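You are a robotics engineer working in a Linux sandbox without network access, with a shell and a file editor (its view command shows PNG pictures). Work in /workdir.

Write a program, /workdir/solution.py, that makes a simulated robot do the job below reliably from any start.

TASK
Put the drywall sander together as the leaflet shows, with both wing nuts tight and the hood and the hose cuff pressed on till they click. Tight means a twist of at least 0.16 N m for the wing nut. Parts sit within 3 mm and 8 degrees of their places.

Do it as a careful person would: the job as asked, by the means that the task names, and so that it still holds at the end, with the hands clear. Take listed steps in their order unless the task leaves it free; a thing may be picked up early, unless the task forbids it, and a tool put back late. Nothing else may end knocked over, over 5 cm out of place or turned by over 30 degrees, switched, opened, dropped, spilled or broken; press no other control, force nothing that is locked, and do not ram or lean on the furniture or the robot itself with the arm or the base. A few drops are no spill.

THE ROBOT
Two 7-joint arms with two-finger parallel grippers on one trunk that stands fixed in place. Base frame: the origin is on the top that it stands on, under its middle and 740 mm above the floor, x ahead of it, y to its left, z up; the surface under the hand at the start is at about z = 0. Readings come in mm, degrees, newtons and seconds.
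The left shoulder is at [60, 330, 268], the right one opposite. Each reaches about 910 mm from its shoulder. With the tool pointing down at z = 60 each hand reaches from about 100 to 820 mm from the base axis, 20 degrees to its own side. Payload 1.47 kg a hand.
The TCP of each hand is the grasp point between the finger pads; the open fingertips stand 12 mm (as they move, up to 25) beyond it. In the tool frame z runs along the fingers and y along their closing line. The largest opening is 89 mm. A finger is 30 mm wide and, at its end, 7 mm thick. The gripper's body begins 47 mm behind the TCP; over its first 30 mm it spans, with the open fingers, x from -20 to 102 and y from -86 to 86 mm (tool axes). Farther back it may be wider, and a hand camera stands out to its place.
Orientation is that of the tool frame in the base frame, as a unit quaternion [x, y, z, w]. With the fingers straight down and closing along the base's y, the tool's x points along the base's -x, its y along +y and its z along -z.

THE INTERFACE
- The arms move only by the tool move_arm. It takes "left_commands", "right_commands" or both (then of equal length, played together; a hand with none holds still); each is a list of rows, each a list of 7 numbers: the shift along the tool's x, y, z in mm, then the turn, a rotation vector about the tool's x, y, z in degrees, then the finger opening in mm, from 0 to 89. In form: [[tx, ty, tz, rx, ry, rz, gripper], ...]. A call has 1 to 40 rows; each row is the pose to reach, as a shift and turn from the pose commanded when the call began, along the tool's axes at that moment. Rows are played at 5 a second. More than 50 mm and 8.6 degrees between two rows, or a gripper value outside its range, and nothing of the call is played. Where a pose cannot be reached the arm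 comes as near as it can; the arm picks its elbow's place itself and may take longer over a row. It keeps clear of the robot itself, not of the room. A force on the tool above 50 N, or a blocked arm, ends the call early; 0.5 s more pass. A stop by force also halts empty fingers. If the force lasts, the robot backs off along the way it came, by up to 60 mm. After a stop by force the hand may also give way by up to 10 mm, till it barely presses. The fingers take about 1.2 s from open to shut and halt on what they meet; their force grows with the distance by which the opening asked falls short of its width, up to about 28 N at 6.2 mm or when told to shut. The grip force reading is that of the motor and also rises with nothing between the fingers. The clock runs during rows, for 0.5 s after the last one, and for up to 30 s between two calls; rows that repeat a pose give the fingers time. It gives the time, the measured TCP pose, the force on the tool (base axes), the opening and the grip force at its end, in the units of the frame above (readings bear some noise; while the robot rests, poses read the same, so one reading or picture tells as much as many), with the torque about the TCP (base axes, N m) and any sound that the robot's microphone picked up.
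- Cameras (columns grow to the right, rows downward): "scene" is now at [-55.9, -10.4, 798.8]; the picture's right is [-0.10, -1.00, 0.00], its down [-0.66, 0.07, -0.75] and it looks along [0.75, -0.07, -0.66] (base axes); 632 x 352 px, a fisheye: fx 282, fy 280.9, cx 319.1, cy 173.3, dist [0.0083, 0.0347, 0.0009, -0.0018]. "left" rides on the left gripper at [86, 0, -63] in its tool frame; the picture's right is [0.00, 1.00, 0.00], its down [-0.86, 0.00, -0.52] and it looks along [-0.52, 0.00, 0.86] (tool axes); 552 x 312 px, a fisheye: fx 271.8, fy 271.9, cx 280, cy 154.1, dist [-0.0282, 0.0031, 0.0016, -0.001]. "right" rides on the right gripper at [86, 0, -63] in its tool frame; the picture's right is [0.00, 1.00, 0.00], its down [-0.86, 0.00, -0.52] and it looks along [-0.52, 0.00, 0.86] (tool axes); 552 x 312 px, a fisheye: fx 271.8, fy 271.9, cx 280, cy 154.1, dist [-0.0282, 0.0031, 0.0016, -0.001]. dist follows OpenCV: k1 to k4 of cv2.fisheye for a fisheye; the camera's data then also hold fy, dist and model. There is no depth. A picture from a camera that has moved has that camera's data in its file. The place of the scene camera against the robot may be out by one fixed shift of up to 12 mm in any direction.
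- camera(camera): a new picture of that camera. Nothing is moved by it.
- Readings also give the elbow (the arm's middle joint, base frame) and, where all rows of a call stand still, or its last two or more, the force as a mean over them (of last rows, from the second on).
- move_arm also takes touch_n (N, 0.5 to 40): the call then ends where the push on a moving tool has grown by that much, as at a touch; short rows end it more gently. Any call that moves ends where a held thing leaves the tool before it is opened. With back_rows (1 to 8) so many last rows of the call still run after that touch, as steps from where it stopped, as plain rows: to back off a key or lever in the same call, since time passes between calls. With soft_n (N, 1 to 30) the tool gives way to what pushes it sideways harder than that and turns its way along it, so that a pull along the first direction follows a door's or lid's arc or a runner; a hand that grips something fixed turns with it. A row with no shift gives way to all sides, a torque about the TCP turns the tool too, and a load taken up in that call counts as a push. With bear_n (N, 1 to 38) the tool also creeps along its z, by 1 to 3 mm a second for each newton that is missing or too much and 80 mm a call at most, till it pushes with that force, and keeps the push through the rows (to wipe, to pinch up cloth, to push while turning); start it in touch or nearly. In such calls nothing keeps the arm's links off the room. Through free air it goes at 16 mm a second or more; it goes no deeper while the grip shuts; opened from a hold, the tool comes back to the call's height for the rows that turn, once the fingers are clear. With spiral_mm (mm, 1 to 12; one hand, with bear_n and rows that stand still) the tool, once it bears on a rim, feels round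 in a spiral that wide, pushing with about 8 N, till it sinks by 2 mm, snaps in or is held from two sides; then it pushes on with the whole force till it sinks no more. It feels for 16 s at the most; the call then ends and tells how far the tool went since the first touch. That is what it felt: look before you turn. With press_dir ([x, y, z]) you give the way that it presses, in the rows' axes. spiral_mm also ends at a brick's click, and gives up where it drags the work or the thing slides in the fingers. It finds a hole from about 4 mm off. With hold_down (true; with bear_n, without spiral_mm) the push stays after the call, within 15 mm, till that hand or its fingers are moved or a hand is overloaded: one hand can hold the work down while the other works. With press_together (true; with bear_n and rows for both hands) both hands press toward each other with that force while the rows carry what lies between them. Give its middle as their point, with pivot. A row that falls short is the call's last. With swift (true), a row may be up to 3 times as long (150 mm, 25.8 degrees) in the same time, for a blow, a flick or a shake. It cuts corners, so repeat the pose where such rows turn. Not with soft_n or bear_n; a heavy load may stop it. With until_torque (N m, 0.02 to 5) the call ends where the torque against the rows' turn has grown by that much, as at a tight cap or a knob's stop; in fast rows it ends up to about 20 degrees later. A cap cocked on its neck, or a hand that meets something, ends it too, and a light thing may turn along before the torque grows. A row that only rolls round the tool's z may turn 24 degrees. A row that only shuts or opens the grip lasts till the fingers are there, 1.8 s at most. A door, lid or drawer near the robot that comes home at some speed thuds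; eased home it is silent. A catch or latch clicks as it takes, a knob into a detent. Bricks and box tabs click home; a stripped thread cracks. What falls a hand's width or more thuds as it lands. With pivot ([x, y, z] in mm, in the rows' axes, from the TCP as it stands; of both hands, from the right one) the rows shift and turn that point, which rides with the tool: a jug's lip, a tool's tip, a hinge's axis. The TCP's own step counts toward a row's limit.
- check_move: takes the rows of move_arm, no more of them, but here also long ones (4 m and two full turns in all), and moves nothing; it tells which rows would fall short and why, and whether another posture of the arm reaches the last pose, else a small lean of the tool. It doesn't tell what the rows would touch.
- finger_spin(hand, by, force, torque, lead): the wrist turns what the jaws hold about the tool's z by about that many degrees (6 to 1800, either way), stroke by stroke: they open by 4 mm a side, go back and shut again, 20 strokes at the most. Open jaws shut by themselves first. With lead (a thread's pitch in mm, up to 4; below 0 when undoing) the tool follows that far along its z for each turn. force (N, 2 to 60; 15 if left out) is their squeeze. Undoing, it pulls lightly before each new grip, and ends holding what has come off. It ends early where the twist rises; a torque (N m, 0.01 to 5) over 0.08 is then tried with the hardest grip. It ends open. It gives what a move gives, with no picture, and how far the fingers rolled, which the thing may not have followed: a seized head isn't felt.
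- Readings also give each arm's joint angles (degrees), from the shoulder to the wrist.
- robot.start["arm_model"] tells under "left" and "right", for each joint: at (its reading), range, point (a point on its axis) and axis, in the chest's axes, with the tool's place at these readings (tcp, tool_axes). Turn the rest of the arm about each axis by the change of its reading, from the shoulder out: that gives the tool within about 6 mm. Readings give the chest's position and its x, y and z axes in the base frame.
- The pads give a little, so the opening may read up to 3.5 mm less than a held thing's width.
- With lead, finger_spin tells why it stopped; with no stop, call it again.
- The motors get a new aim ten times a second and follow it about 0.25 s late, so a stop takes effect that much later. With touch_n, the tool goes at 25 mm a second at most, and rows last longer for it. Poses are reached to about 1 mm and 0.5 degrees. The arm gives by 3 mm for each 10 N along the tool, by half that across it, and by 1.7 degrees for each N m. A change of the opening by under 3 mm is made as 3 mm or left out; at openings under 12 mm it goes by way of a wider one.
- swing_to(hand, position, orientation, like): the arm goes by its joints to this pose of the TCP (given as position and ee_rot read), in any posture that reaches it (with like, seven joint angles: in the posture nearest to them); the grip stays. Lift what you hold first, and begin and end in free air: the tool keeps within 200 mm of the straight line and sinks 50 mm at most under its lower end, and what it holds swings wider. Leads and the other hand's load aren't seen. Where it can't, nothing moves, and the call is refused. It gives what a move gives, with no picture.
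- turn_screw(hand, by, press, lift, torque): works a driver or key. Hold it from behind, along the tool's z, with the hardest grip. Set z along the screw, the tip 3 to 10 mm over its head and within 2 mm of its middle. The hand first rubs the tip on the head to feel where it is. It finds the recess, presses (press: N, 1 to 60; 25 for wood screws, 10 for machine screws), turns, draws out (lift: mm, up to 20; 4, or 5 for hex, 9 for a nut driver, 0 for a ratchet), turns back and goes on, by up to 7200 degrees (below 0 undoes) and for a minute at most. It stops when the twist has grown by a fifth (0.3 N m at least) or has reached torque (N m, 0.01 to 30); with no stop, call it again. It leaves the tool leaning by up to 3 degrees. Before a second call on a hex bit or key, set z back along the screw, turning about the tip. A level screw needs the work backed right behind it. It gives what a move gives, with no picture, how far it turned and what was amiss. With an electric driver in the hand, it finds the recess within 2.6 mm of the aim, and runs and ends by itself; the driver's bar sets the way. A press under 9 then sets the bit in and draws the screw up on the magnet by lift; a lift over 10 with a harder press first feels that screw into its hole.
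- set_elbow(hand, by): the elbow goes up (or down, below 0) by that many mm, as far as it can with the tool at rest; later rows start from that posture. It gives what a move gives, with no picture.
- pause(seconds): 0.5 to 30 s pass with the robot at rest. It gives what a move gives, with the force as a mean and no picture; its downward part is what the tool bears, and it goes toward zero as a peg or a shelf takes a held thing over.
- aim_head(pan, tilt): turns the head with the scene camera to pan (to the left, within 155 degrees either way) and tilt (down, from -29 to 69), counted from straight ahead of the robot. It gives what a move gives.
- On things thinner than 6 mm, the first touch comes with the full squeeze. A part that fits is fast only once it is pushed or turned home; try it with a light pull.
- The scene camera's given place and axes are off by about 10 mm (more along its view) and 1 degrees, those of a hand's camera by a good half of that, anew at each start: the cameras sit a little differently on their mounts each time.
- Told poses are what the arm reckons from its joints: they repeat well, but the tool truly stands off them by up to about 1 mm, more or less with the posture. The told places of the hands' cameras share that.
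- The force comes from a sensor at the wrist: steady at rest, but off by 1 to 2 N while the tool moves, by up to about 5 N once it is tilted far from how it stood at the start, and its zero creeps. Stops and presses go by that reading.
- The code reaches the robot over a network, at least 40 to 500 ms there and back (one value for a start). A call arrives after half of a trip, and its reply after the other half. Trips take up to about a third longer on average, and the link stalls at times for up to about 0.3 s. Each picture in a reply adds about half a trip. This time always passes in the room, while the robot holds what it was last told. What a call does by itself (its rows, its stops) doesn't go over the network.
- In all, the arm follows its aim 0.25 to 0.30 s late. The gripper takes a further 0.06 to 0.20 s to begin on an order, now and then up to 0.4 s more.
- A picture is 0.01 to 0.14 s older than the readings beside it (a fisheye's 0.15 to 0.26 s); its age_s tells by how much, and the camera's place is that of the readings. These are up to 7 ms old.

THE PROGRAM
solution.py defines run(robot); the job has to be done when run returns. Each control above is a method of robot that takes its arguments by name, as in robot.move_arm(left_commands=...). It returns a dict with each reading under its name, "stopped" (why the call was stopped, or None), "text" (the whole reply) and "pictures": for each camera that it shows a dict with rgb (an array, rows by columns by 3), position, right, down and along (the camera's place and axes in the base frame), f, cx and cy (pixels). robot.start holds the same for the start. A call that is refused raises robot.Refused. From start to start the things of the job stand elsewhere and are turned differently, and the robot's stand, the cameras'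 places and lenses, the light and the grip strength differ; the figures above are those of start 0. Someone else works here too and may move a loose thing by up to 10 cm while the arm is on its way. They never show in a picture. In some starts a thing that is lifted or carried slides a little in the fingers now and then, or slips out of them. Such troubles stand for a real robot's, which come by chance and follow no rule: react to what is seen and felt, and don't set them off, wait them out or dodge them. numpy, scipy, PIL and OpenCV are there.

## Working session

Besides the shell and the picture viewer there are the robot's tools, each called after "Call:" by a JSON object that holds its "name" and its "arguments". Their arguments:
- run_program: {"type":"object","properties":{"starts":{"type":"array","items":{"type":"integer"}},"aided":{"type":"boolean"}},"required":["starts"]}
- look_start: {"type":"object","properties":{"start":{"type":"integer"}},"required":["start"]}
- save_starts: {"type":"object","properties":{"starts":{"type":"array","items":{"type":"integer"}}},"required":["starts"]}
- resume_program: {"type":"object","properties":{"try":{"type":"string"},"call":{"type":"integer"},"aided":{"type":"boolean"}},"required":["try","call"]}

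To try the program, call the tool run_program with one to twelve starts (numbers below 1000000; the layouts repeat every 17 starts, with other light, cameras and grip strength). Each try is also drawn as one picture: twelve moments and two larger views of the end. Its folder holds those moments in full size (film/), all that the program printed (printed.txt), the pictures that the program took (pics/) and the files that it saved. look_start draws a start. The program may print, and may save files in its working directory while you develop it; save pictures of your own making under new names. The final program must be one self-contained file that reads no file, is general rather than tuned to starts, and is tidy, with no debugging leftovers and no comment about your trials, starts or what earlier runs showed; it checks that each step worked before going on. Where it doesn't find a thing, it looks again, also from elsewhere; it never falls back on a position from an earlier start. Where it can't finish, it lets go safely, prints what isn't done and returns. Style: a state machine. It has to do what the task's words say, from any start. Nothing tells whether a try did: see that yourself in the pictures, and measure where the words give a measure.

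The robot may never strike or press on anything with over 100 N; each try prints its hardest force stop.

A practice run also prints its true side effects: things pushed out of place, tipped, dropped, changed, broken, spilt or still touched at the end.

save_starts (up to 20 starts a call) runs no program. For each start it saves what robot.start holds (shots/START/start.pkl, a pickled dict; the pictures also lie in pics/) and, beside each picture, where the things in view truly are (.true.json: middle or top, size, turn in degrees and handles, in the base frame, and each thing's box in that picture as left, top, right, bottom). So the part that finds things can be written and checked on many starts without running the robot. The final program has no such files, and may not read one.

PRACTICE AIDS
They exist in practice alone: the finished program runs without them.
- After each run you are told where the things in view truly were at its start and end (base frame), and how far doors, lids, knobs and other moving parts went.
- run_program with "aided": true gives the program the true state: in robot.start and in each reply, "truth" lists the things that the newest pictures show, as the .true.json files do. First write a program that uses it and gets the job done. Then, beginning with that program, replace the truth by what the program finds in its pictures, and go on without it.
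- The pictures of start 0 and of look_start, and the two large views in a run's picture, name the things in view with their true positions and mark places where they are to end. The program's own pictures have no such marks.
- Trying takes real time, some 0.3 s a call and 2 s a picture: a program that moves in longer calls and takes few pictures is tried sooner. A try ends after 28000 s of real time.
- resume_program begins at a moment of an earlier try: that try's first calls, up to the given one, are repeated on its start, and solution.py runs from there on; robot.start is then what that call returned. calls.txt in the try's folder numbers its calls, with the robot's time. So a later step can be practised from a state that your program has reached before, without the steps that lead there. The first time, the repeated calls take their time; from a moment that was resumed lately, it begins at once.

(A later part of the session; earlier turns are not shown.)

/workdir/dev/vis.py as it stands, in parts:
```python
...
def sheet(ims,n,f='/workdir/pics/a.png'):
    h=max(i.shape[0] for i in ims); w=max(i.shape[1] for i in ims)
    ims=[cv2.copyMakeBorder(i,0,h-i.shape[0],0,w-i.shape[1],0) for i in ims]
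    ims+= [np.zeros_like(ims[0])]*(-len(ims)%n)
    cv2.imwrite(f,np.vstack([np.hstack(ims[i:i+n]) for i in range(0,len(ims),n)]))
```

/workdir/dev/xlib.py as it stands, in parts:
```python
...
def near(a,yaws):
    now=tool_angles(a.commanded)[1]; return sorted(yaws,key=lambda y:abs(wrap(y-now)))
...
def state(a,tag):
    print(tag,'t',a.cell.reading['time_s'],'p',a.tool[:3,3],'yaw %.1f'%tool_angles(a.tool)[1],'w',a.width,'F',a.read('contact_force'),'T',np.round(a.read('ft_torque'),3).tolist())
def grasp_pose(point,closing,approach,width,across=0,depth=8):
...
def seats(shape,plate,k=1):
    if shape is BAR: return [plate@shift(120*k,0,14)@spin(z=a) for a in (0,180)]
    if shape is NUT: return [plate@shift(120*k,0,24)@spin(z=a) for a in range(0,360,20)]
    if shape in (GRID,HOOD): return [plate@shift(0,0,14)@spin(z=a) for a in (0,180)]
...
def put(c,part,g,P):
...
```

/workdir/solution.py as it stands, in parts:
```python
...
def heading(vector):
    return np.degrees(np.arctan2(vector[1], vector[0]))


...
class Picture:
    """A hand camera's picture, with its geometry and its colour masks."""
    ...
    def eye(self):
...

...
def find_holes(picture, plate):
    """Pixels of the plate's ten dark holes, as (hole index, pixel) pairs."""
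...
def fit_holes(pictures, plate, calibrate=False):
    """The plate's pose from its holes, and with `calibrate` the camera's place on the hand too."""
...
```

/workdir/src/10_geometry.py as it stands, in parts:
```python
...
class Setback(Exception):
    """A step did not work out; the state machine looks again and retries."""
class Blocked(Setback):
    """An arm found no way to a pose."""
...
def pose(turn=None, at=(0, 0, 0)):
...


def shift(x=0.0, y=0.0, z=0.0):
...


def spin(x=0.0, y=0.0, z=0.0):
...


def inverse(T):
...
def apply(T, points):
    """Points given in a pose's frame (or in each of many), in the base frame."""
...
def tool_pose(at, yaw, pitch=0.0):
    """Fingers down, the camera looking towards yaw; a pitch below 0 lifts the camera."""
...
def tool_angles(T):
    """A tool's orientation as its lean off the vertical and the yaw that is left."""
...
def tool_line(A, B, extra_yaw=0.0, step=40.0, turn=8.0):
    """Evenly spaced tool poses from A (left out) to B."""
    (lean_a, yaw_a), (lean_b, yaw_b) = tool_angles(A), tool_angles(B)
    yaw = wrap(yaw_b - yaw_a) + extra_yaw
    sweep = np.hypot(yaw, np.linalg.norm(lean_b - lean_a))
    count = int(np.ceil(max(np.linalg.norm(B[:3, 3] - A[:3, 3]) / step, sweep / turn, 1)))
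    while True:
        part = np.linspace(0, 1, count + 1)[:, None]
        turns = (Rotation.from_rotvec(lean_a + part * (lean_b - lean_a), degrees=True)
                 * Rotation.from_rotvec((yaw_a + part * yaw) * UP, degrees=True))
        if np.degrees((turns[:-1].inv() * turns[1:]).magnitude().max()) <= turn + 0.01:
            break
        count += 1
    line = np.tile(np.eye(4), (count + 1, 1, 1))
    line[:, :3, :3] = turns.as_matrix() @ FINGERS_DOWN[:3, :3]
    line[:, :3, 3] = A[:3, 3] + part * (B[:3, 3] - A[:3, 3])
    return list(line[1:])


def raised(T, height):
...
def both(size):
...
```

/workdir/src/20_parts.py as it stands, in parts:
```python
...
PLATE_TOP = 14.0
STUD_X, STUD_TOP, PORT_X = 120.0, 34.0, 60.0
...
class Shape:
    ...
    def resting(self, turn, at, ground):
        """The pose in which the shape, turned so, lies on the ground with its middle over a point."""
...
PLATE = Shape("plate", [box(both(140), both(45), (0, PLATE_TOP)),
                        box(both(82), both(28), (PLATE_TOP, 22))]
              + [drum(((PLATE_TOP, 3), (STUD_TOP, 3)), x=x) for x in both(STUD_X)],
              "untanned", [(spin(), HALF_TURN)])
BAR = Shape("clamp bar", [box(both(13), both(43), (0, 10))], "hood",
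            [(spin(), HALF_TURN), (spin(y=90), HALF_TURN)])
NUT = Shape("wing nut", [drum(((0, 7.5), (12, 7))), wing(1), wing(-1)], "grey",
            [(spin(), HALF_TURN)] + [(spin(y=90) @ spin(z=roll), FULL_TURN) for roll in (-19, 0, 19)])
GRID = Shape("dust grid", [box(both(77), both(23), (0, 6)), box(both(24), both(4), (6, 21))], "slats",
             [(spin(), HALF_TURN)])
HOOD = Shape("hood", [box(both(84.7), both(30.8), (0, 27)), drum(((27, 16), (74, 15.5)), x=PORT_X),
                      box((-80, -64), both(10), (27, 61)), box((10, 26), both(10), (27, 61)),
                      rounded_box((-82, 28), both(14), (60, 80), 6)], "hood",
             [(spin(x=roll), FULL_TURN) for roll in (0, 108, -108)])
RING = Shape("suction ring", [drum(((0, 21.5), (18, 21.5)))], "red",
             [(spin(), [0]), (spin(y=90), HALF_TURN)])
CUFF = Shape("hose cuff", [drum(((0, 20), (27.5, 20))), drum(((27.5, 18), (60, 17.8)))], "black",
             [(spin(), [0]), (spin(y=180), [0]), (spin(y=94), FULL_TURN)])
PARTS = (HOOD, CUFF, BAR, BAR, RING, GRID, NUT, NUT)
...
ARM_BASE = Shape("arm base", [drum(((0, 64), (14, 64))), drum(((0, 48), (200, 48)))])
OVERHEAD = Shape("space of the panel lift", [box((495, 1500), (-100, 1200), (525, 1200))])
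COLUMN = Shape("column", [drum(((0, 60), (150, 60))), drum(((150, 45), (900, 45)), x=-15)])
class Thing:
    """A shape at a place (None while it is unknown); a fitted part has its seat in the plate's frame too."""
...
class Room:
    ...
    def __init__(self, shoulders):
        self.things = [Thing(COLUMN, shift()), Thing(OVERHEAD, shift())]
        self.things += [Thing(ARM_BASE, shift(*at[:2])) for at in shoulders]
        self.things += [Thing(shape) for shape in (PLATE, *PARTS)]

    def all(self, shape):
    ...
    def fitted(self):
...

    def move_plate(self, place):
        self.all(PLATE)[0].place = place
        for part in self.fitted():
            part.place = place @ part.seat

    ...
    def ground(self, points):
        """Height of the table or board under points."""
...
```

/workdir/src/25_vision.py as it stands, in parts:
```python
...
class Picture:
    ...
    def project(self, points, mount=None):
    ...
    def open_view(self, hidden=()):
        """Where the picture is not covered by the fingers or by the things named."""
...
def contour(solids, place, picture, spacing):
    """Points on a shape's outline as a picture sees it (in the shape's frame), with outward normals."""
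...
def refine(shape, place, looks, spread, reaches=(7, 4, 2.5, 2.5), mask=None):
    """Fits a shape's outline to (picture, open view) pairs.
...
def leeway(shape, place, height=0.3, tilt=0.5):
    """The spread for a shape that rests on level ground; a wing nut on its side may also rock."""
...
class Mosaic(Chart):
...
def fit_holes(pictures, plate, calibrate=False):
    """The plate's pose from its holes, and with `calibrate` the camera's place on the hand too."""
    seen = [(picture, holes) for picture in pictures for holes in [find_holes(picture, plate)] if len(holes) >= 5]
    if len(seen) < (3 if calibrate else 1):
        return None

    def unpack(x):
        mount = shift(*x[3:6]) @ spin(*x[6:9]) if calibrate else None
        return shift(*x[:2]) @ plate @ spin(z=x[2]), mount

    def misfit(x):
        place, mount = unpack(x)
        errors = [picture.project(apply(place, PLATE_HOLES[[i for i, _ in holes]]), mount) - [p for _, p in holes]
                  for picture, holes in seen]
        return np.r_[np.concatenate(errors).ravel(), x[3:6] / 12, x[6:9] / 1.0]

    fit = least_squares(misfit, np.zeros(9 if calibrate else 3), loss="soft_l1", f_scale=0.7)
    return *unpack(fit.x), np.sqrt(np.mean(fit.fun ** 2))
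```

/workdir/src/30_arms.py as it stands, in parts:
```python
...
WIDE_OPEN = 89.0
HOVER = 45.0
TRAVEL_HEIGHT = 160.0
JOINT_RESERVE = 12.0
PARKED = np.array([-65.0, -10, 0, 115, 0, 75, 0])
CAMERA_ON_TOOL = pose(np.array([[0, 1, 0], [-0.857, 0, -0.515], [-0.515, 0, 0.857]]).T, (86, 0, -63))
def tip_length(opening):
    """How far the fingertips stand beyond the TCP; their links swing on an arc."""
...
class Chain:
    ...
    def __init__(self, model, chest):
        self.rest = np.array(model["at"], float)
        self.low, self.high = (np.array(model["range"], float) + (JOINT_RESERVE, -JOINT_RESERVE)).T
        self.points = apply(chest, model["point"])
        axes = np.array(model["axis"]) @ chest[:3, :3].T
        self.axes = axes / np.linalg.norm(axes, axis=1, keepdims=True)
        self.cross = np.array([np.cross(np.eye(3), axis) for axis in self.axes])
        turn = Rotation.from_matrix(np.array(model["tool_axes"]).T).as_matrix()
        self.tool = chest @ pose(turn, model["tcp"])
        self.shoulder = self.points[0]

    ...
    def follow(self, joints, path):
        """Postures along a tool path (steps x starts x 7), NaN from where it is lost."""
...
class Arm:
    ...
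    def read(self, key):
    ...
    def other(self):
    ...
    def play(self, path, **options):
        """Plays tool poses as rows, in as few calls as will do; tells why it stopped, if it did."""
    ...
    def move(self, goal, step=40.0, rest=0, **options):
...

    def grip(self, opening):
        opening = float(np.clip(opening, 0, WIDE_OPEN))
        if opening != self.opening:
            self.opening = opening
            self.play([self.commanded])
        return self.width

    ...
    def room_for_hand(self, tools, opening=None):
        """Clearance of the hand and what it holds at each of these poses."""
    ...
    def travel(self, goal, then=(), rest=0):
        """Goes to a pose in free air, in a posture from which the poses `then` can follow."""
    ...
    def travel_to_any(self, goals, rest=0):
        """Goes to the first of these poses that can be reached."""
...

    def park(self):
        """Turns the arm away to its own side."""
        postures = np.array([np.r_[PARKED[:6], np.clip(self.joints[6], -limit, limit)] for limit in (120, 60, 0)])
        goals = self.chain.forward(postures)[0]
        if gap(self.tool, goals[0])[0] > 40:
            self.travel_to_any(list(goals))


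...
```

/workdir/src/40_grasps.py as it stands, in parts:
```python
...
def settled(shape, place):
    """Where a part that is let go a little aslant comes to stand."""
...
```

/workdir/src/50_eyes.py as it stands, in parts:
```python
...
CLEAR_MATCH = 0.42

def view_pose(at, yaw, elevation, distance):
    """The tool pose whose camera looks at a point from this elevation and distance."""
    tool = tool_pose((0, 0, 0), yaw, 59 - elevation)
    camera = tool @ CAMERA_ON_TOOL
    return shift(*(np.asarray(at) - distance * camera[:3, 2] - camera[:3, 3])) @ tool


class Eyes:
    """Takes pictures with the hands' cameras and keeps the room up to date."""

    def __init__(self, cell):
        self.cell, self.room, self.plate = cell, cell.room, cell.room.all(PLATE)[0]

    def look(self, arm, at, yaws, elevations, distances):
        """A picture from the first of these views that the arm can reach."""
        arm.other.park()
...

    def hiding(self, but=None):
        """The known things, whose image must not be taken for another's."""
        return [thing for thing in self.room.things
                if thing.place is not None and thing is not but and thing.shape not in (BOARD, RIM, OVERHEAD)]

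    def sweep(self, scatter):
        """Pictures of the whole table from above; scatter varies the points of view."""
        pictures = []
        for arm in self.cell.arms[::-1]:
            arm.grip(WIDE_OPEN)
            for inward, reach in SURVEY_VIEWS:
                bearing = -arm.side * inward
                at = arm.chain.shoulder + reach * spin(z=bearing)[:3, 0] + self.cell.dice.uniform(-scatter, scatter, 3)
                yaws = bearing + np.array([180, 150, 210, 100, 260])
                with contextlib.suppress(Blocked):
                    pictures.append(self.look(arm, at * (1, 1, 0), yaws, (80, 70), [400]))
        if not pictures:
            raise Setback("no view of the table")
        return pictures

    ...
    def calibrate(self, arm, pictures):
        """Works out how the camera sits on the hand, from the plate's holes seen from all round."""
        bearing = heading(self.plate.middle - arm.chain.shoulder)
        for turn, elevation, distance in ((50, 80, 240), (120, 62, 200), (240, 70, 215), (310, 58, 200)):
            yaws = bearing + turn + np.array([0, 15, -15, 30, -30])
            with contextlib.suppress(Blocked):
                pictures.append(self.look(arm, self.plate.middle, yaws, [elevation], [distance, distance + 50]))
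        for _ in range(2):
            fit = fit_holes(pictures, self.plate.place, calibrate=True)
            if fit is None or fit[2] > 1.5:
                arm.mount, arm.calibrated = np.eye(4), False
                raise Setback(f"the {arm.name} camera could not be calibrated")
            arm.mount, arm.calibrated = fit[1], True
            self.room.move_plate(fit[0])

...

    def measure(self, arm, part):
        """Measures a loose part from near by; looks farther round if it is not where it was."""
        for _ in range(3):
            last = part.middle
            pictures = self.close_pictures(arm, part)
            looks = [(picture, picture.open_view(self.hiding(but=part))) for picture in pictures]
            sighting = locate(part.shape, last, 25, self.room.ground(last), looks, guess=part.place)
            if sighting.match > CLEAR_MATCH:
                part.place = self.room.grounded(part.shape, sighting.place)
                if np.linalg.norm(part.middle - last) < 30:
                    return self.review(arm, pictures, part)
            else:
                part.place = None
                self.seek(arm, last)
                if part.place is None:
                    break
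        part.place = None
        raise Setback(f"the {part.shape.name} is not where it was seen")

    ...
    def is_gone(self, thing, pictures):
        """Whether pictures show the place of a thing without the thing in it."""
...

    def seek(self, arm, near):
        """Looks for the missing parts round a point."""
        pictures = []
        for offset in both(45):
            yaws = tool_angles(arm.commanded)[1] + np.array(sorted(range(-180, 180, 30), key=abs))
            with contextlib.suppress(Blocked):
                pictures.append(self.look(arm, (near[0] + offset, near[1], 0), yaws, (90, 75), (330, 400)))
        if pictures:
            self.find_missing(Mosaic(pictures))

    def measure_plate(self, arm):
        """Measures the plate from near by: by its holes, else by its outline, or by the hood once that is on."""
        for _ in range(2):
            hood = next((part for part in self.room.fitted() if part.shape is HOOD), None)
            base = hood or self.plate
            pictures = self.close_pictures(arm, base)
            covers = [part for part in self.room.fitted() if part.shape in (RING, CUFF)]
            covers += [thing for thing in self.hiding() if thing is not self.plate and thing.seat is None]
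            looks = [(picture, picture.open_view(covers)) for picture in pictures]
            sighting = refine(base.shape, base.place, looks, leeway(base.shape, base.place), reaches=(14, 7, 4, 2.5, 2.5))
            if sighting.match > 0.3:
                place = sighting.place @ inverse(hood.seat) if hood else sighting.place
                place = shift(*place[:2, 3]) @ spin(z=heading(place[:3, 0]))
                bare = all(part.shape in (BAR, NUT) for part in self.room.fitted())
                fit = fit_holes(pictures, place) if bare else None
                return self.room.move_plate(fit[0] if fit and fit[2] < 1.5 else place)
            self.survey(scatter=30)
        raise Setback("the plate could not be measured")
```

```bash
cd /workdir; export OMP_NUM_THREADS=1; cat > dev/off.py <<'E'
import sys,pickle,numpy as np,time,cv2
sys.path[:0]=['/workdir','/workdir/dev']
import solution as S, vis
np.set_printoptions(precision=1,suppress=True,linewidth=200)
class FA:
    def __init__(s,name): s.name=name; s.mount=np.eye(4); s.calibrated=False
def load(run):
    d=pickle.load(open(f'/workdir/runs/{run}/data.pkl','rb')); arms={n:FA(n) for n in('left','right')}; d['arms']=arms
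    return d
def pic(d,i,cal=None):
    p=d['pics'][i]; a=d['arms'][p['arm']]; a.tool=p['tool']; a.width=p['width']
    if cal: a.mount=d['mounts'][a.name]; a.calibrated=True
    return S.Picture(p,a)
def room(d): 
    out={}
    for n,P in d['room']: out.setdefault(n,[]).append(P)
    return out
E
cat > /tmp/a.py <<'E'
from off import *
ims=[]
for run,arm in (('039_start7','left'),('039_start8','right')):
    d=load(run); P=room(d)['plate'][0]; print(P[:3,3],S.heading(P[:3,0]))
    ps=[pic(d,i) for i,p in enumerate(d['pics']) if p['arm']==arm]
    print([len(S.find_holes(p,P)) for p in ps], S.fit_holes(ps,P,True))
    for p in ps[:2]+ps[5:]: ims.append(p.rgb[...,::-1].astype(np.uint8))
vis.sheet(ims,3)
E
PYTHONPATH=dev python3 /tmp/a.py
```

```text
Traceback (most recent call last):
  File "/tmp/a.py", line 1, in <module>
    from off import *
  File "/workdir/dev/off.py", line 1, in <module>
    import sys,pickle,numpy as np,time,cv2
ModuleNotFoundError: No module named 'cv2'
```

View /workdir/pics/a.png

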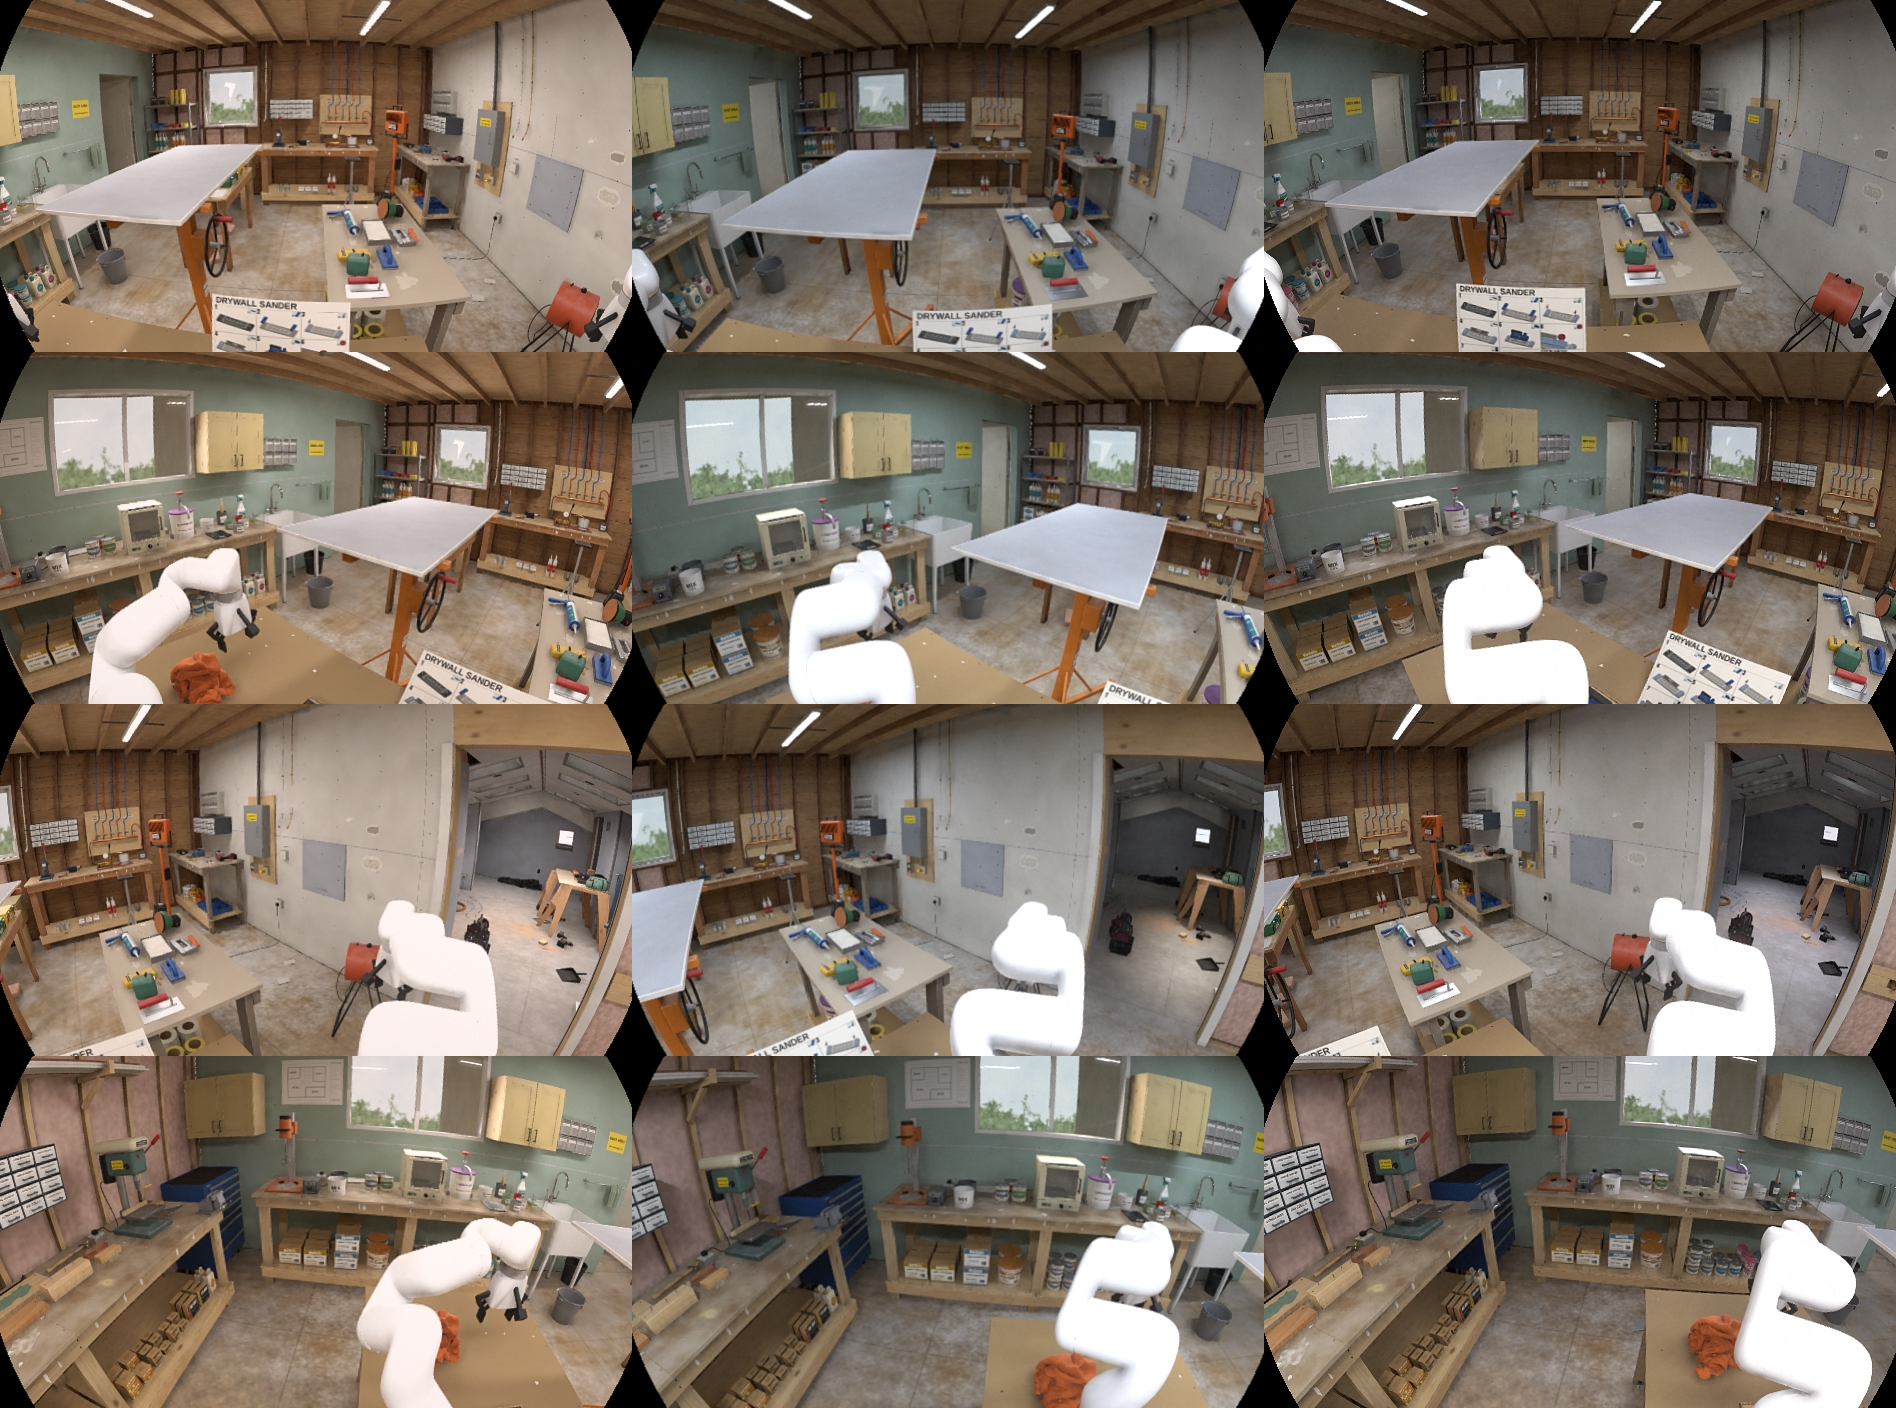

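```bash
cd /workdir; export OMP_NUM_THREADS=1; cp /tmp/a.py dev/a.py; python3 dev/a.py
```

```text
[210.2 -99.3  -0. ] 91.29870502887977
[5, 8, 10, 1, 0, 10, 5, 10, 10] (array([[  -0. ,   -1. ,   -0. ,  222.5],
       [   1. ,   -0. ,   -0. , -103.7],
       [   0. ,   -0. ,    1. ,   -0. ],
       [   0. ,    0. ,    0. ,    1. ]]), array([[ 1. , -0. ,  0. , -3.8],
       [ 0. ,  1. , -0. ,  6.6],
       [-0. ,  0. ,  1. ,  6.6],
       [ 0. ,  0. ,  0. ,  1. ]]), np.float64(6.61927826027617))
[231.4  83.4   0. ] 14.07012446462584
[10, 7, 5, 0, 0, 10, 10, 10, 10] (array([[  1. ,  -0.2,   0. , 232.8],
       [  0.2,   1. ,  -0. ,  84.2],
       [ -0. ,   0. ,   1. ,   0. ],
       [  0. ,   0. ,   0. ,   1. ]]), array([[ 1. , -0. , -0. , -7.4],
       [ 0. ,  1. ,  0. , 10.8],
       [ 0. , -0. ,  1. ,  1.2],
       [ 0. ,  0. ,  0. ,  1. ]]), np.float64(2.3358318574846013))
```

```bash
cd /workdir; export OMP_NUM_THREADS=1; cat > dev/a.py <<'E'
from off import *
ims=[]
for run in ('039_start3','039_start9'):
    d=load(run); P=room(d)['hood'][0]
    for i,p in enumerate(d['pics']):
        if p['state']=='hood':
            q=pic(d,i,True); im=cv2.resize(q.rgb[...,::-1].astype(np.uint8),None,fx=2,fy=2,interpolation=cv2.INTER_CUBIC)
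            pts,_=S.contour(S.HOOD.solids,P,q,2.5)
            for u in q.project(S.apply(P,pts)): cv2.circle(im,tuple(((u+.5)*2-.5).round().astype(int)),1,(0,255,255),-1)
            c=(q.project(S.apply(P,S.HOOD.middle))*2).astype(int); ims.append(im[max(c[1]-220,0):c[1]+220,max(c[0]-260,0):c[0]+260])
vis.sheet(ims[:2],2)
E
python3 dev/a.py; grep -n -i "ring" runs/03[3-6]*/printed.txt | head -20
```

```text
runs/036_start0/printed.txt:3:found suction ring [ 423.1  -229.68   14.81] axis [-0. -0.  1.] up [0. 0. 1.] match 0.8533333333333334
runs/036_start0/printed.txt:4:   truth suction ring [424.0, -230.0, 15.0] 178.0 0
runs/036_start0/printed.txt:5:right takes suction ring lean 0.0 opening 59.0
runs/036_start0/printed.txt:10:   truth suction ring [422.0, -230.0, 60.0] 179.0 0
runs/036_start0/printed.txt:12:   truth suction ring [413.0, 217.0, 111.0] 8.0 0 
runs/036_start0/printed.txt:16:   truth suction ring [413.0, 217.0, 51.0] 8.0 0 
runs/036_start0/printed.txt:17:   truth suction ring [413.0, 217.0, 51.0] 8.0 0 
```

View /workdir/pics/a.png

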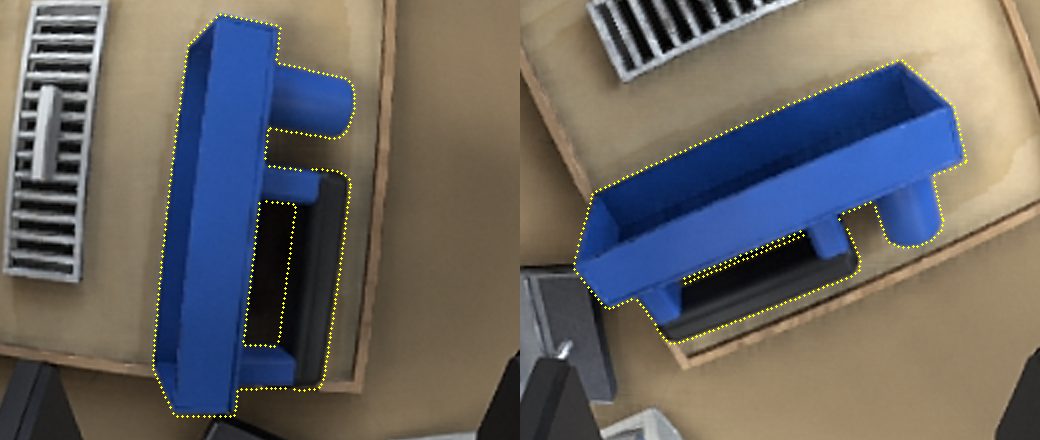

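```bash
cd /workdir; export OMP_NUM_THREADS=1; cat > dev/ed.py <<'E'
def sub(f,a,b):
    f='/workdir/src/'+f; t=open(f).read(); assert t.count(a)==1,(f,a,t.count(a)); open(f,'w').write(t.replace(a,b))
def between(f,a,b,new):
    """replace from a up to (not including) b; b None = end"""
    f='/workdir/src/'+f; t=open(f).read(); assert t.count(a)==1,(f,a,t.count(a)); i=t.index(a); j=len(t) if b is None else t.index(b,i+1)
    open(f,'w').write(t[:i]+new+t[j:])
E
cat > dev/a.py <<'E'
from ed import *
sub('20_parts.py','(-100, 1200), (525, 1200)','(0, 1200), (525, 1200)')
sub('20_parts.py','''    def move_plate(self, place):
        self.all(PLATE)[0].place = place
''','''    def seats(self, shape):
        """The poses in the plate's frame that the next part of this shape may take."""
        if shape in (RING, CUFF):
            port = self.all(HOOD)[0].seat @ shift(PORT_X, 0, 27 if shape is RING else 47)
            return [port @ spin(z=yaw) for yaw in range(0, 360, 15)]
        if shape in (GRID, HOOD):
            return [shift(z=PLATE_TOP) @ spin(z=yaw) for yaw in (0, 180)]
        taken = [np.sign(part.seat[0, 3]) for part in self.fitted() if part.shape is shape]
        height, yaws = (PLATE_TOP, (0, 180)) if shape is BAR else (PLATE_TOP + 10, range(0, 360, 20))
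        return [shift(x, 0, height) @ spin(z=yaw) for x in both(STUD_X) if np.sign(x) not in taken for yaw in yaws]

    def move_plate(self, place):
        self.plate.place = place
''')
sub('20_parts.py','''        self.things += [Thing(shape) for shape in (PLATE, *PARTS)]
''','''        self.plate = Thing(PLATE)
        self.things += [self.plate, *map(Thing, PARTS)]
''')
between('25_vision.py','''    fit = least_squares(misfit''',None,'''    while True:
        fit = least_squares(misfit, np.zeros(9 if calibrate else 3), loss="soft_l1", f_scale=0.7)
        errors = [np.sqrt(np.mean(part ** 2))
                  for part in np.split(fit.fun, np.cumsum([2 * len(holes) for _, holes in seen]))[:-1]]
        if max(errors) < 1.5:
            return unpack(fit.x)
        del seen[np.argmax(errors)]
        if len(seen) < fewest:
            return None
''')
sub('25_vision.py','''    if len(seen) < (3 if calibrate else 1):
''','''    fewest = 3 if calibrate else 1
    if len(seen) < fewest:
''')
sub('30_arms.py','''(np.array(model["range"], float) + (JOINT_RESERVE, -JOINT_RESERVE)).T
''','''np.array(model["range"], float).T + np.outer((1, -1), JOINT_RESERVE)
''')
sub('30_arms.py','JOINT_RESERVE = 12.0','JOINT_RESERVE = (0, 0, 0, 0, 0, 0, 12)')
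sub('30_arms.py','''    def grip(self, opening):''','''    def feel(self, goal, force, slow=12.0):
        """Moves straight to a pose, the last stretch slowly, till it touches; tells whether it did."""
        start = self.commanded
        way = goal[:3, 3] - start[:3, 3]
        length = np.linalg.norm(way)
        slow = min(slow, length)
        marks = np.r_[np.linspace(length, slow, int(np.ceil((length - slow) / 8)) + 1)[1:],
                      np.linspace(slow, 0, min(int(slow / (1.2 if force < 20 else 0.6)), 28) + 2)[1:], 0]
        return bool(self.play([shift(*-way * mark / max(length, 1e-6)) @ goal for mark in marks], touch_n=force))

    def grip(self, opening):''')
sub('30_arms.py','''    def park(self):''','''    def draw_back(self):
        """Takes a hand that has little room straight towards its shoulder."""
        if self.room_for_hand(self.commanded[None])[0] < 20:
            inward = (self.chain.shoulder - self.commanded[:3, 3]) * (1, 1, 0)
            self.move(shift(*100 * inward / np.linalg.norm(inward)) @ self.commanded)

    def park(self):''')

between('50_eyes.py','def view_pose','class Eyes','''def view_pose(at, yaw, elevation, distance, off_centre=0.0):
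    """The tool pose whose camera sees a point from this elevation and distance, so far off its axis."""
    tool = tool_pose((0, 0, 0), yaw, 59 - elevation + off_centre)
    sight = (spin(z=yaw) @ spin(y=elevation))[:3, 0]
    return shift(*(np.asarray(at) - distance * sight - apply(tool, CAMERA_ON_TOOL[:3, 3]))) @ tool


def views(at, yaws, elevations, distances, off_centre=0.0):
    return [view_pose(at, yaw, elevation, distance, off_centre)
            for distance in distances for elevation in elevations for yaw in yaws]


def yaws_round(arm):
    """Yaws all round, the nearest to the hand's own first."""
    return tool_angles(arm.commanded)[1] + np.array(sorted(range(-180, 180, 20), key=abs))


''')
between('50_eyes.py','''        self.cell, self.room, self.plate =''','''    def hiding''','''        self.cell, self.room, self.plate = cell, cell.room, cell.room.plate

    def look(self, arm, poses):
        """A picture from the first of these poses that the arm can reach."""
        arm.other.park()
        arm.grip(WIDE_OPEN)
        arm.travel_to_any(poses, rest=1)
        return arm.picture()

''')
sub('50_eyes.py','''            arm.grip(WIDE_OPEN)
            for inward''','''            for inward''')
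sub('50_eyes.py','self.look(arm, at * (1, 1, 0), yaws, (80, 70), [400])','self.look(arm, views(at * (1, 1, 0), yaws, (80, 70), [400]))')
between('50_eyes.py','''                pictures.append(self.look(arm, self.plate.middle''','''    def measure(self''','''                pictures.append(self.look(arm, views(self.plate.middle, yaws, [elevation], [distance, distance + 50])))
        for _ in range(2):
            fit = fit_holes(pictures, self.plate.place, calibrate=True)
            if fit is None:
                arm.mount, arm.calibrated = np.eye(4), False
                raise Setback(f"the {arm.name} camera could not be calibrated")
            arm.mount, arm.calibrated = fit[1], True
            self.room.move_plate(fit[0])

    def close_pictures(self, arm, thing):
        """Near pictures of a thing: from straight above, and aslant from another side."""
        distances = 130 + 0.8 * thing.shape.radius + thing.shape.half[2] + np.array([15, 75, 150])
        off_centre = 14 - thing.shape.radius / 15
        pictures = [self.look(arm, views(thing.middle, yaws_round(arm), (88, 100, 75), distances, off_centre))]
        yaws = tool_angles(arm.commanded)[1] + np.array([60, -60, 90, -90, 35, -35])
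        beside = [arm.commanded @ shift(y=y) for y in (70, -70, 45, -45)]
        with contextlib.suppress(Blocked):
            pictures.append(self.look(arm, views(thing.middle, yaws, (72, 62), distances[:2], off_centre) + beside))
        return pictures

''')
between('50_eyes.py','''            yaws = tool_angles(arm.commanded)[1] + np.array(sorted(range(-180, 180, 30)''','''        if pictures:
            self.find_missing''','''            poses = views((near[0] + offset, near[1], 0), yaws_round(arm), (90, 75), (330, 400))
            with contextlib.suppress(Blocked):
                pictures.append(self.look(arm, poses))
''')
sub('50_eyes.py','''    def seek(self''','''    def confirm(self, arm, part):
        """Makes sure, from just above it, that a part still lies where it was measured."""
        picture = arm.picture()
        looks = [(picture, picture.open_view(self.hiding(but=part)))]
        sighting = refine(part.shape, part.place, looks, leeway(part.shape, part.place), reaches=(12, 7, 4, 2.5))
        moved = np.linalg.norm(apply(sighting.place, part.shape.middle) - part.middle)
        if self.is_gone(part, [picture]) or (sighting.match > CLEAR_MATCH and moved > 4):
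            raise Setback(f"the {part.shape.name} has been moved")

    def seek(self''')
sub('50_eyes.py','''                return self.room.move_plate(fit[0] if fit and fit[2] < 1.5 else place)
''','''                self.room.move_plate(fit[0] if fit else place)
                return pictures
''')
E
python3 dev/a.py
cat > src/60_hands.py <<'E'
# ---------------------------------------------------------------- handling

PECKS = sorted(((1.4 * (i + j / 2), 1.4 * j * np.sqrt(0.75)) for i in range(-4, 5) for j in range(-4, 5)
                if i * i + i * j + j * j <= 9), key=lambda at: (round(np.hypot(*at), 1), heading(at)))
THREAD_PITCH = 1.0
NUT_TRAVEL = 6.0
SNUG_TORQUE, TIGHT_TORQUE, LEAST_TORQUE = 0.1, 0.28, 0.2


class Fit:
    """How a part goes in.

    ledge: how high over its seat it stands when it misses; aside: how far off it surely misses;
    force: the push to feel with; depth: how far it sinks by that push at least;
    pusher: the opening of the fingertips that press it on till it clicks, if it has to click.
    """

    def __init__(self, ledge, aside, force, depth, pusher=None):
        self.ledge, self.aside, self.force, self.depth, self.pusher = ledge, aside, force, depth, pusher


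FITS = {
    BAR: Fit(20, 5, 7, 17.5),
    NUT: Fit(10, 5, 8, 2.5),
    GRID: Fit(8, 4.5, 4, 5.5),
    HOOD: Fit(8, 3.5, 4, 4.5, pusher=0),
    RING: Fit(47, 5, 6, 44.5),
    CUFF: Fit(27, 5, 8, 6, pusher=18),
}


class Load:
    """A part in the fingers: its pose in the tool frame, and the width at which it is held."""

    def __init__(self, part, in_hand, width):
        self.part, self.in_hand, self.width = part, in_hand, width


def height(T):
    return T[2, 3]


class Hand:
    """What one arm does with parts."""

    def __init__(self, arm):
        self.arm, self.cell, self.room = arm, arm.cell, arm.cell.room

    def holds(self):
        load = self.arm.load
        return load is not None and self.arm.width > max(load.width - 6, 0.4 * load.width)

    def check_hold(self):
        if not self.holds():
            raise Setback(f"the {self.arm.load.part.shape.name} slipped out of the fingers")

    def rise(self, by):
        self.arm.move(shift(z=by) @ self.arm.commanded, step=15)

    def lower(self, goal, force, slow=12.0):
        """Lowers the load till it touches; the tool's height then, or None if it did not touch."""
        touched = self.arm.feel(goal, force, slow)
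        self.check_hold()
        return height(self.arm.tool) if touched else None

    def approach(self, tool, opening):
        self.arm.other.park()
        self.arm.grip(opening)
        self.arm.travel(shift(z=HOVER) @ tool, then=[tool], rest=1)

    def take(self, part, grasp):
        """From above it, closes on a part and lifts it."""
        arm, tool = self.arm, part.place @ grasp.tool
        if arm.feel(tool, 6, slow=8):
            if height(arm.tool) > height(tool) + 2:
                raise Setback(f"the fingers met something on their way to the {part.shape.name}")
            self.rise(tip_length(grasp.width) - tip_length(grasp.opening))
        width = arm.grip(0)
        if not max(grasp.width - 4, 1.2) < width < grasp.width + 3:
            arm.grip(grasp.opening)
            raise Setback(f"the fingers did not close rightly on the {part.shape.name}")
        missed = (inverse(arm.tool) @ tool)[:3, 3] * (1, 0, 1)
        arm.load = Load(part, shift(*missed) @ inverse(grasp.tool), width)
        part.place = None
        self.rise(HOVER)
        self.check_hold()

    def let_go(self, gap_each_side, rise):
        """Opens the fingers and lifts them off; returns where the load was."""
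        arm = self.arm
        place = arm.tool @ arm.load.in_hand
        arm.load = None
        arm.grip(arm.width + 2 * gap_each_side)
        self.rise(rise)
        return place

    def carry_to_any(self, plans):
        """Carries the load to the first pose that can be reached; each plan is that pose and those to follow."""
        self.arm.other.park()
        for index, (goal, *then) in enumerate(plans):
            with contextlib.suppress(Blocked):
                self.arm.travel(goal, then, rest=1)
                self.check_hold()
                return index
        raise Blocked(f"no clear way for the {self.arm.load.part.shape.name}")

    def put_down(self, places):
        part = self.arm.load.part
        tools = [place @ inverse(self.arm.load.in_hand) for place in places]
        tool = tools[self.carry_to_any([(shift(z=HOVER) @ tool, tool) for tool in tools])]
        if self.lower(shift(z=-6) @ tool, 4, slow=16) is None:
            self.lower(shift(z=-16) @ tool, 4)
        self.arm.grip(self.arm.width + 4)
        place = self.let_go(6, HOVER)
        middle = apply(place, part.shape.middle)
        part.place = settled(part.shape, part.shape.resting(pose(place[:3, :3]), middle, self.room.ground(middle)))

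    def insert(self, seats):
        """Brings the load onto the first of these seats within reach, by feel; returns that seat."""
        arm, shape = self.arm, self.arm.load.part.shape
        fit = FITS[shape]
        homes = [self.room.plate.place @ seat @ inverse(arm.load.in_hand) for seat in seats]
        index = self.carry_to_any([[shift(z=fit.ledge + HOVER) @ home] + [home @ turn for turn in turns_at_seat(shape)]
                                   for home in homes])
        ledge = self.find_ledge(shift(z=fit.ledge) @ homes[index], fit)
        for x, y in PECKS:
            spot = shift(x, y) @ ledge
            arm.play([raised(arm.commanded, height(ledge) + 2), shift(z=2) @ spot, shift(z=2) @ spot])
            reached = self.lower(shift(z=-4) @ spot, fit.force)
            if reached is None or reached < height(ledge) - 2.5:
                break
        else:
            raise Setback(f"the {shape.name} found no way in")
        for force in (fit.force, 16):
            self.lower(shift(z=-fit.ledge - 3 - force / 3) @ spot, force, slow=10 + force / 3)
            if height(ledge) - height(arm.tool) > fit.depth:
                return seats[index]
        raise Setback(f"the {shape.name} sticks on its way in")

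    def find_ledge(self, expected, fit):
        """Sets the load down beside its way in, to feel how high it stands when it misses."""
        for side in both(fit.aside):
            beside = expected @ shift(y=side)
            self.arm.play([raised(self.arm.commanded, height(expected) + 12)])
            self.arm.move(raised(beside, height(self.arm.commanded)), rest=1)
            touched = self.lower(shift(z=-3.5) @ beside, fit.force, slow=12)
            if touched is not None and touched < height(expected) + 14:
                slid = shift(z=touched - height(expected)) @ expected
                self.arm.load.in_hand = inverse(slid) @ expected @ self.arm.load.in_hand
                return slid
        raise Setback(f"the seat for the {self.arm.load.part.shape.name} is not where it was seen")

    def press_on(self, part, place):
        """Presses a part that sits loosely at a place with the fingertips, till it clicks."""
        arm, opening = self.arm, FITS[part.shape].pusher
        heard = len(self.cell.sounds)
        top = apply(place, part.shape.corners)[:, 2].max() + tip_length(opening)
        above = raised(arm.commanded, top + 10)
        arm.move(above)
        arm.grip(opening)
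        for force in (37, 40):
            arm.feel(shift(z=top - 25 - height(above)) @ above, 3, slow=28)
            arm.feel(shift(z=-16 - height(place) + height(part.place)) @ arm.commanded, force, slow=50)
            arm.move(above, rest=1)
            if self.cell.clicked(heard):
                return
        raise Setback(f"the {part.shape.name} did not click")

    def twist(self):
        """The torque against the hand's roll."""
        return -self.arm.read("ft_torque") @ self.arm.tool[:3, 2]

    def regrip_wings(self, start):
        """Lets the nut's wings go, rolls back by half a turn, and takes them again; returns the new pose."""
        arm = self.arm
        arm.play([raised(arm.commanded, height(start))])
        arm.grip(48)
        here = arm.commanded
        rolled = (heading(start[:3, 0]) - heading(here[:3, 0]) + 90) % 360 - 90
        back = -180.0 if rolled > 135 else 0.0
        arm.play([here @ spin(z=angle) for angle in np.linspace(0, back, 10)[1:]])
        for _ in range(4):
            width = arm.grip(0)
            if 1.5 < width < 8:
                return arm.commanded
            arm.grip(24)
            self.rise(2 if width >= 8 else -2)
        raise Setback("the wing nut's wings were not caught")

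    def run_down(self):
        """Turns the nut in the fingers down its thread, half a turn at a time, till it is snug."""
        arm, turned = self.arm, 0.0
        grip = arm.commanded
        while turned < 360 * (NUT_TRAVEL + 2.5) / THREAD_PITCH:
            pressed = shift(z=-3.5) @ grip
            arm.play([pressed, pressed])
            path = [pressed @ shift(z=THREAD_PITCH * angle / 360) @ spin(z=angle) for angle in np.linspace(7.5, 180, 24)]
            stopped = arm.play(path, until_torque=SNUG_TORQUE)
            stroke = (heading(grip[:3, 0]) - heading(arm.tool[:3, 0]) + 45) % 360 - 45
            turned += stroke
            grip = shift(z=-THREAD_PITCH * stroke / 360) @ grip
            if stopped and arm.width > 1.5:
                return grip, turned
            grip = self.regrip_wings(grip)
        raise Setback("the wing nut does not come snug")

    def tighten(self, grip):
        """Twists a snug nut tight, bearing down on it so that the plate stays put."""
        arm = self.arm
        here = shift(z=height(grip) - height(arm.commanded)) @ arm.commanded
        arm.play([here @ spin(z=-3)] * 3)
        slack = self.twist()
        for angle in range(4, 61, 4):
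            arm.play([shift(z=-6.5) @ here @ spin(z=angle)] * 3)
            if self.twist() - slack > TIGHT_TORQUE:
                break
        torque = self.twist() - slack
        arm.play([shift(z=-6.5) @ here @ spin(z=angle - 3), here @ spin(z=angle - 3)])
        if torque < LEAST_TORQUE:
            raise Setback("the wing nut did not get tight")
        return torque
E
grep -n "def tighten" -A32 dev/x[7-9].py dev/xlib.py dev/t1.py | head -70; cat runs/033_start0/printed.txt | tail -40
```

```text
   truth sander plate [397.0, 150.0, 17.0] -70.0 0 
turn 4 t 330.6 p [439.2  35.3  65.4] yaw 170.2 w 3.6 F [-0.7 -2.   5.4] T [0.02, 0.11, 0.02]
turn 5 t 340.6 p [439.1  35.2  64.2] yaw 170.2 w 3.6 F [-0.5 -2.   6.2] T [0.0, 0.04, 0.02]
turn 6 t 350.8 p [439.1  35.1  63.8] yaw 170.2 w 3.6 F [-0.6 -2.4  6.6] T [0.03, 0.05, 0.01]
turn 7 t 361.0 p [439.6  35.1  63. ] yaw 169.9 w 3.6 F [-1.6 -2.8  5.6] T [-0.02, -0.2, 0.02]
   truth wing nut [439.0, 35.0, 36.0] -100.0 0 
   truth sander plate [397.0, 149.0, 17.0] -70.0 0 
turn 8 t 371.3 p [439.4  35.4  63. ] yaw 170.4 w 3.6 F [-0.6 -2.2  6.6] T [0.0, 0.08, 0.03]
turn 9 t 381.4 p [439.1  34.9  62.3] yaw 170.4 w 3.6 F [-0.9 -2.4  5.7] T [0.0, 0.05, 0.02]
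turn 10 t 391.4 p [439.8  35.2  61.5] yaw 169.9 w 3.6 F [-0.1 -3.   7. ] T [0.0, 0.12, 0.02]
    move_arm 401.7 stopped in row 24 (right hand): the torque grew by the amount asked; the commanded pose is now the measured one {}
turn 11 t 401.7 p [438.9  35.   61.4] yaw 177.7 w 3.6 F [0.3 0.1 1.1] T [0.06, -0.05, -0.06]
   truth wing nut [439.0, 35.0, 34.0] -92.0 0 
   truth sander plate [397.0, 148.0, 17.0] -70.0 0 
  more t 403.4 p [439.   35.   61.4] yaw 174.0 w 3.6 F [-5.1 -5.6 14.6] T [-0.06, 0.14, 0.18]
   truth wing nut [439.0, 35.0, 34.0] -96.0 0 
   truth sander plate [397.0, 149.0, 17.0] -70.0 0 
  more t 405.2 p [439.3  35.2  61.4] yaw 170.2 w 3.6 F [-5.1 -5.7 14.4] T [-0.01, 0.15, 0.22]
  more t 406.6 p [439.4  35.5  61.4] yaw 166.2 w 3.6 F [-5.1 -5.6 14.4] T [-0.05, 0.14, 0.24]
  more t 408.1 p [439.8  35.6  61.2] yaw 162.5 w 4.1 F [-5.1 -5.6 14.6] T [-0.04, 0.12, 0.27]
   truth wing nut [439.0, 36.0, 34.0] -107.0 0 
   truth sander plate [398.0, 149.0, 17.0] -70.0 0 
  more t 409.8 p [439.9  35.6  61.2] yaw 158.6 w 4.1 F [-3.2 -4.6 14.8] T [0.0, 0.18, 0.37]
  more t 411.3 p [439.9  36.5  61.3] yaw 154.5 w 4.1 F [-3.5 -4.2 14.8] T [0.01, 0.17, 0.38]
  more t 412.8 p [440.   36.6  61.3] yaw 150.5 w 4.1 F [-2.7 -3.1 14. ] T [0.06, 0.17, 0.4]
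   truth wing nut [440.0, 37.0, 34.0] -119.0 0 
   truth sander plate [401.0, 151.0, 17.0] -71.0 0 
  more t 414.5 p [440.2  37.8  61.3] yaw 146.8 w 4.1 F [-1.9 -0.9 12.5] T [0.01, -0.06, 0.42]
  more t 416.0 p [440.5  38.3  61.1] yaw 143.0 w 4.1 F [-2.4 -1.7 14.7] T [0.01, 0.03, 0.45]
  more t 417.5 p [441.   39.   61.2] yaw 138.9 w 4.1 F [-1.4 -1.1 15.7] T [0.1, 0.09, 0.51]
   truth wing nut [441.0, 40.0, 34.0] -130.0 0 
   truth sander plate [409.0, 156.0, 17.0] -75.0 0 
  more t 419.2 p [441.1  39.   61.2] yaw 135.0 w 4.1 F [-0.6 -0.8 14.9] T [0.07, 0.07, 0.5]
  more t 420.7 p [441.2  38.9  61.1] yaw 131.2 w 4.3 F [-0.6 -0.9 15. ] T [0.07, 0.08, 0.65]
  more t 422.2 p [441.4  38.8  61. ] yaw 127.1 w 4.8 F [-0.6 -0.8 14.9] T [0.05, 0.07, 0.71]
   truth wing nut [441.0, 40.0, 34.0] -141.0 0 
   truth sander plate [413.0, 157.0, 17.0] -77.0 0 
  more t 423.9 p [442.3  38.   60.9] yaw 123.0 w 4.1 F [ 0.3 -1.4 15.2] T [0.03, 0.05, 0.56]
   truth wing nut [442.0, 38.0, 34.0] -147.0 0 
   truth sander plate [423.0, 157.0, 17.0] -81.0 0 
```

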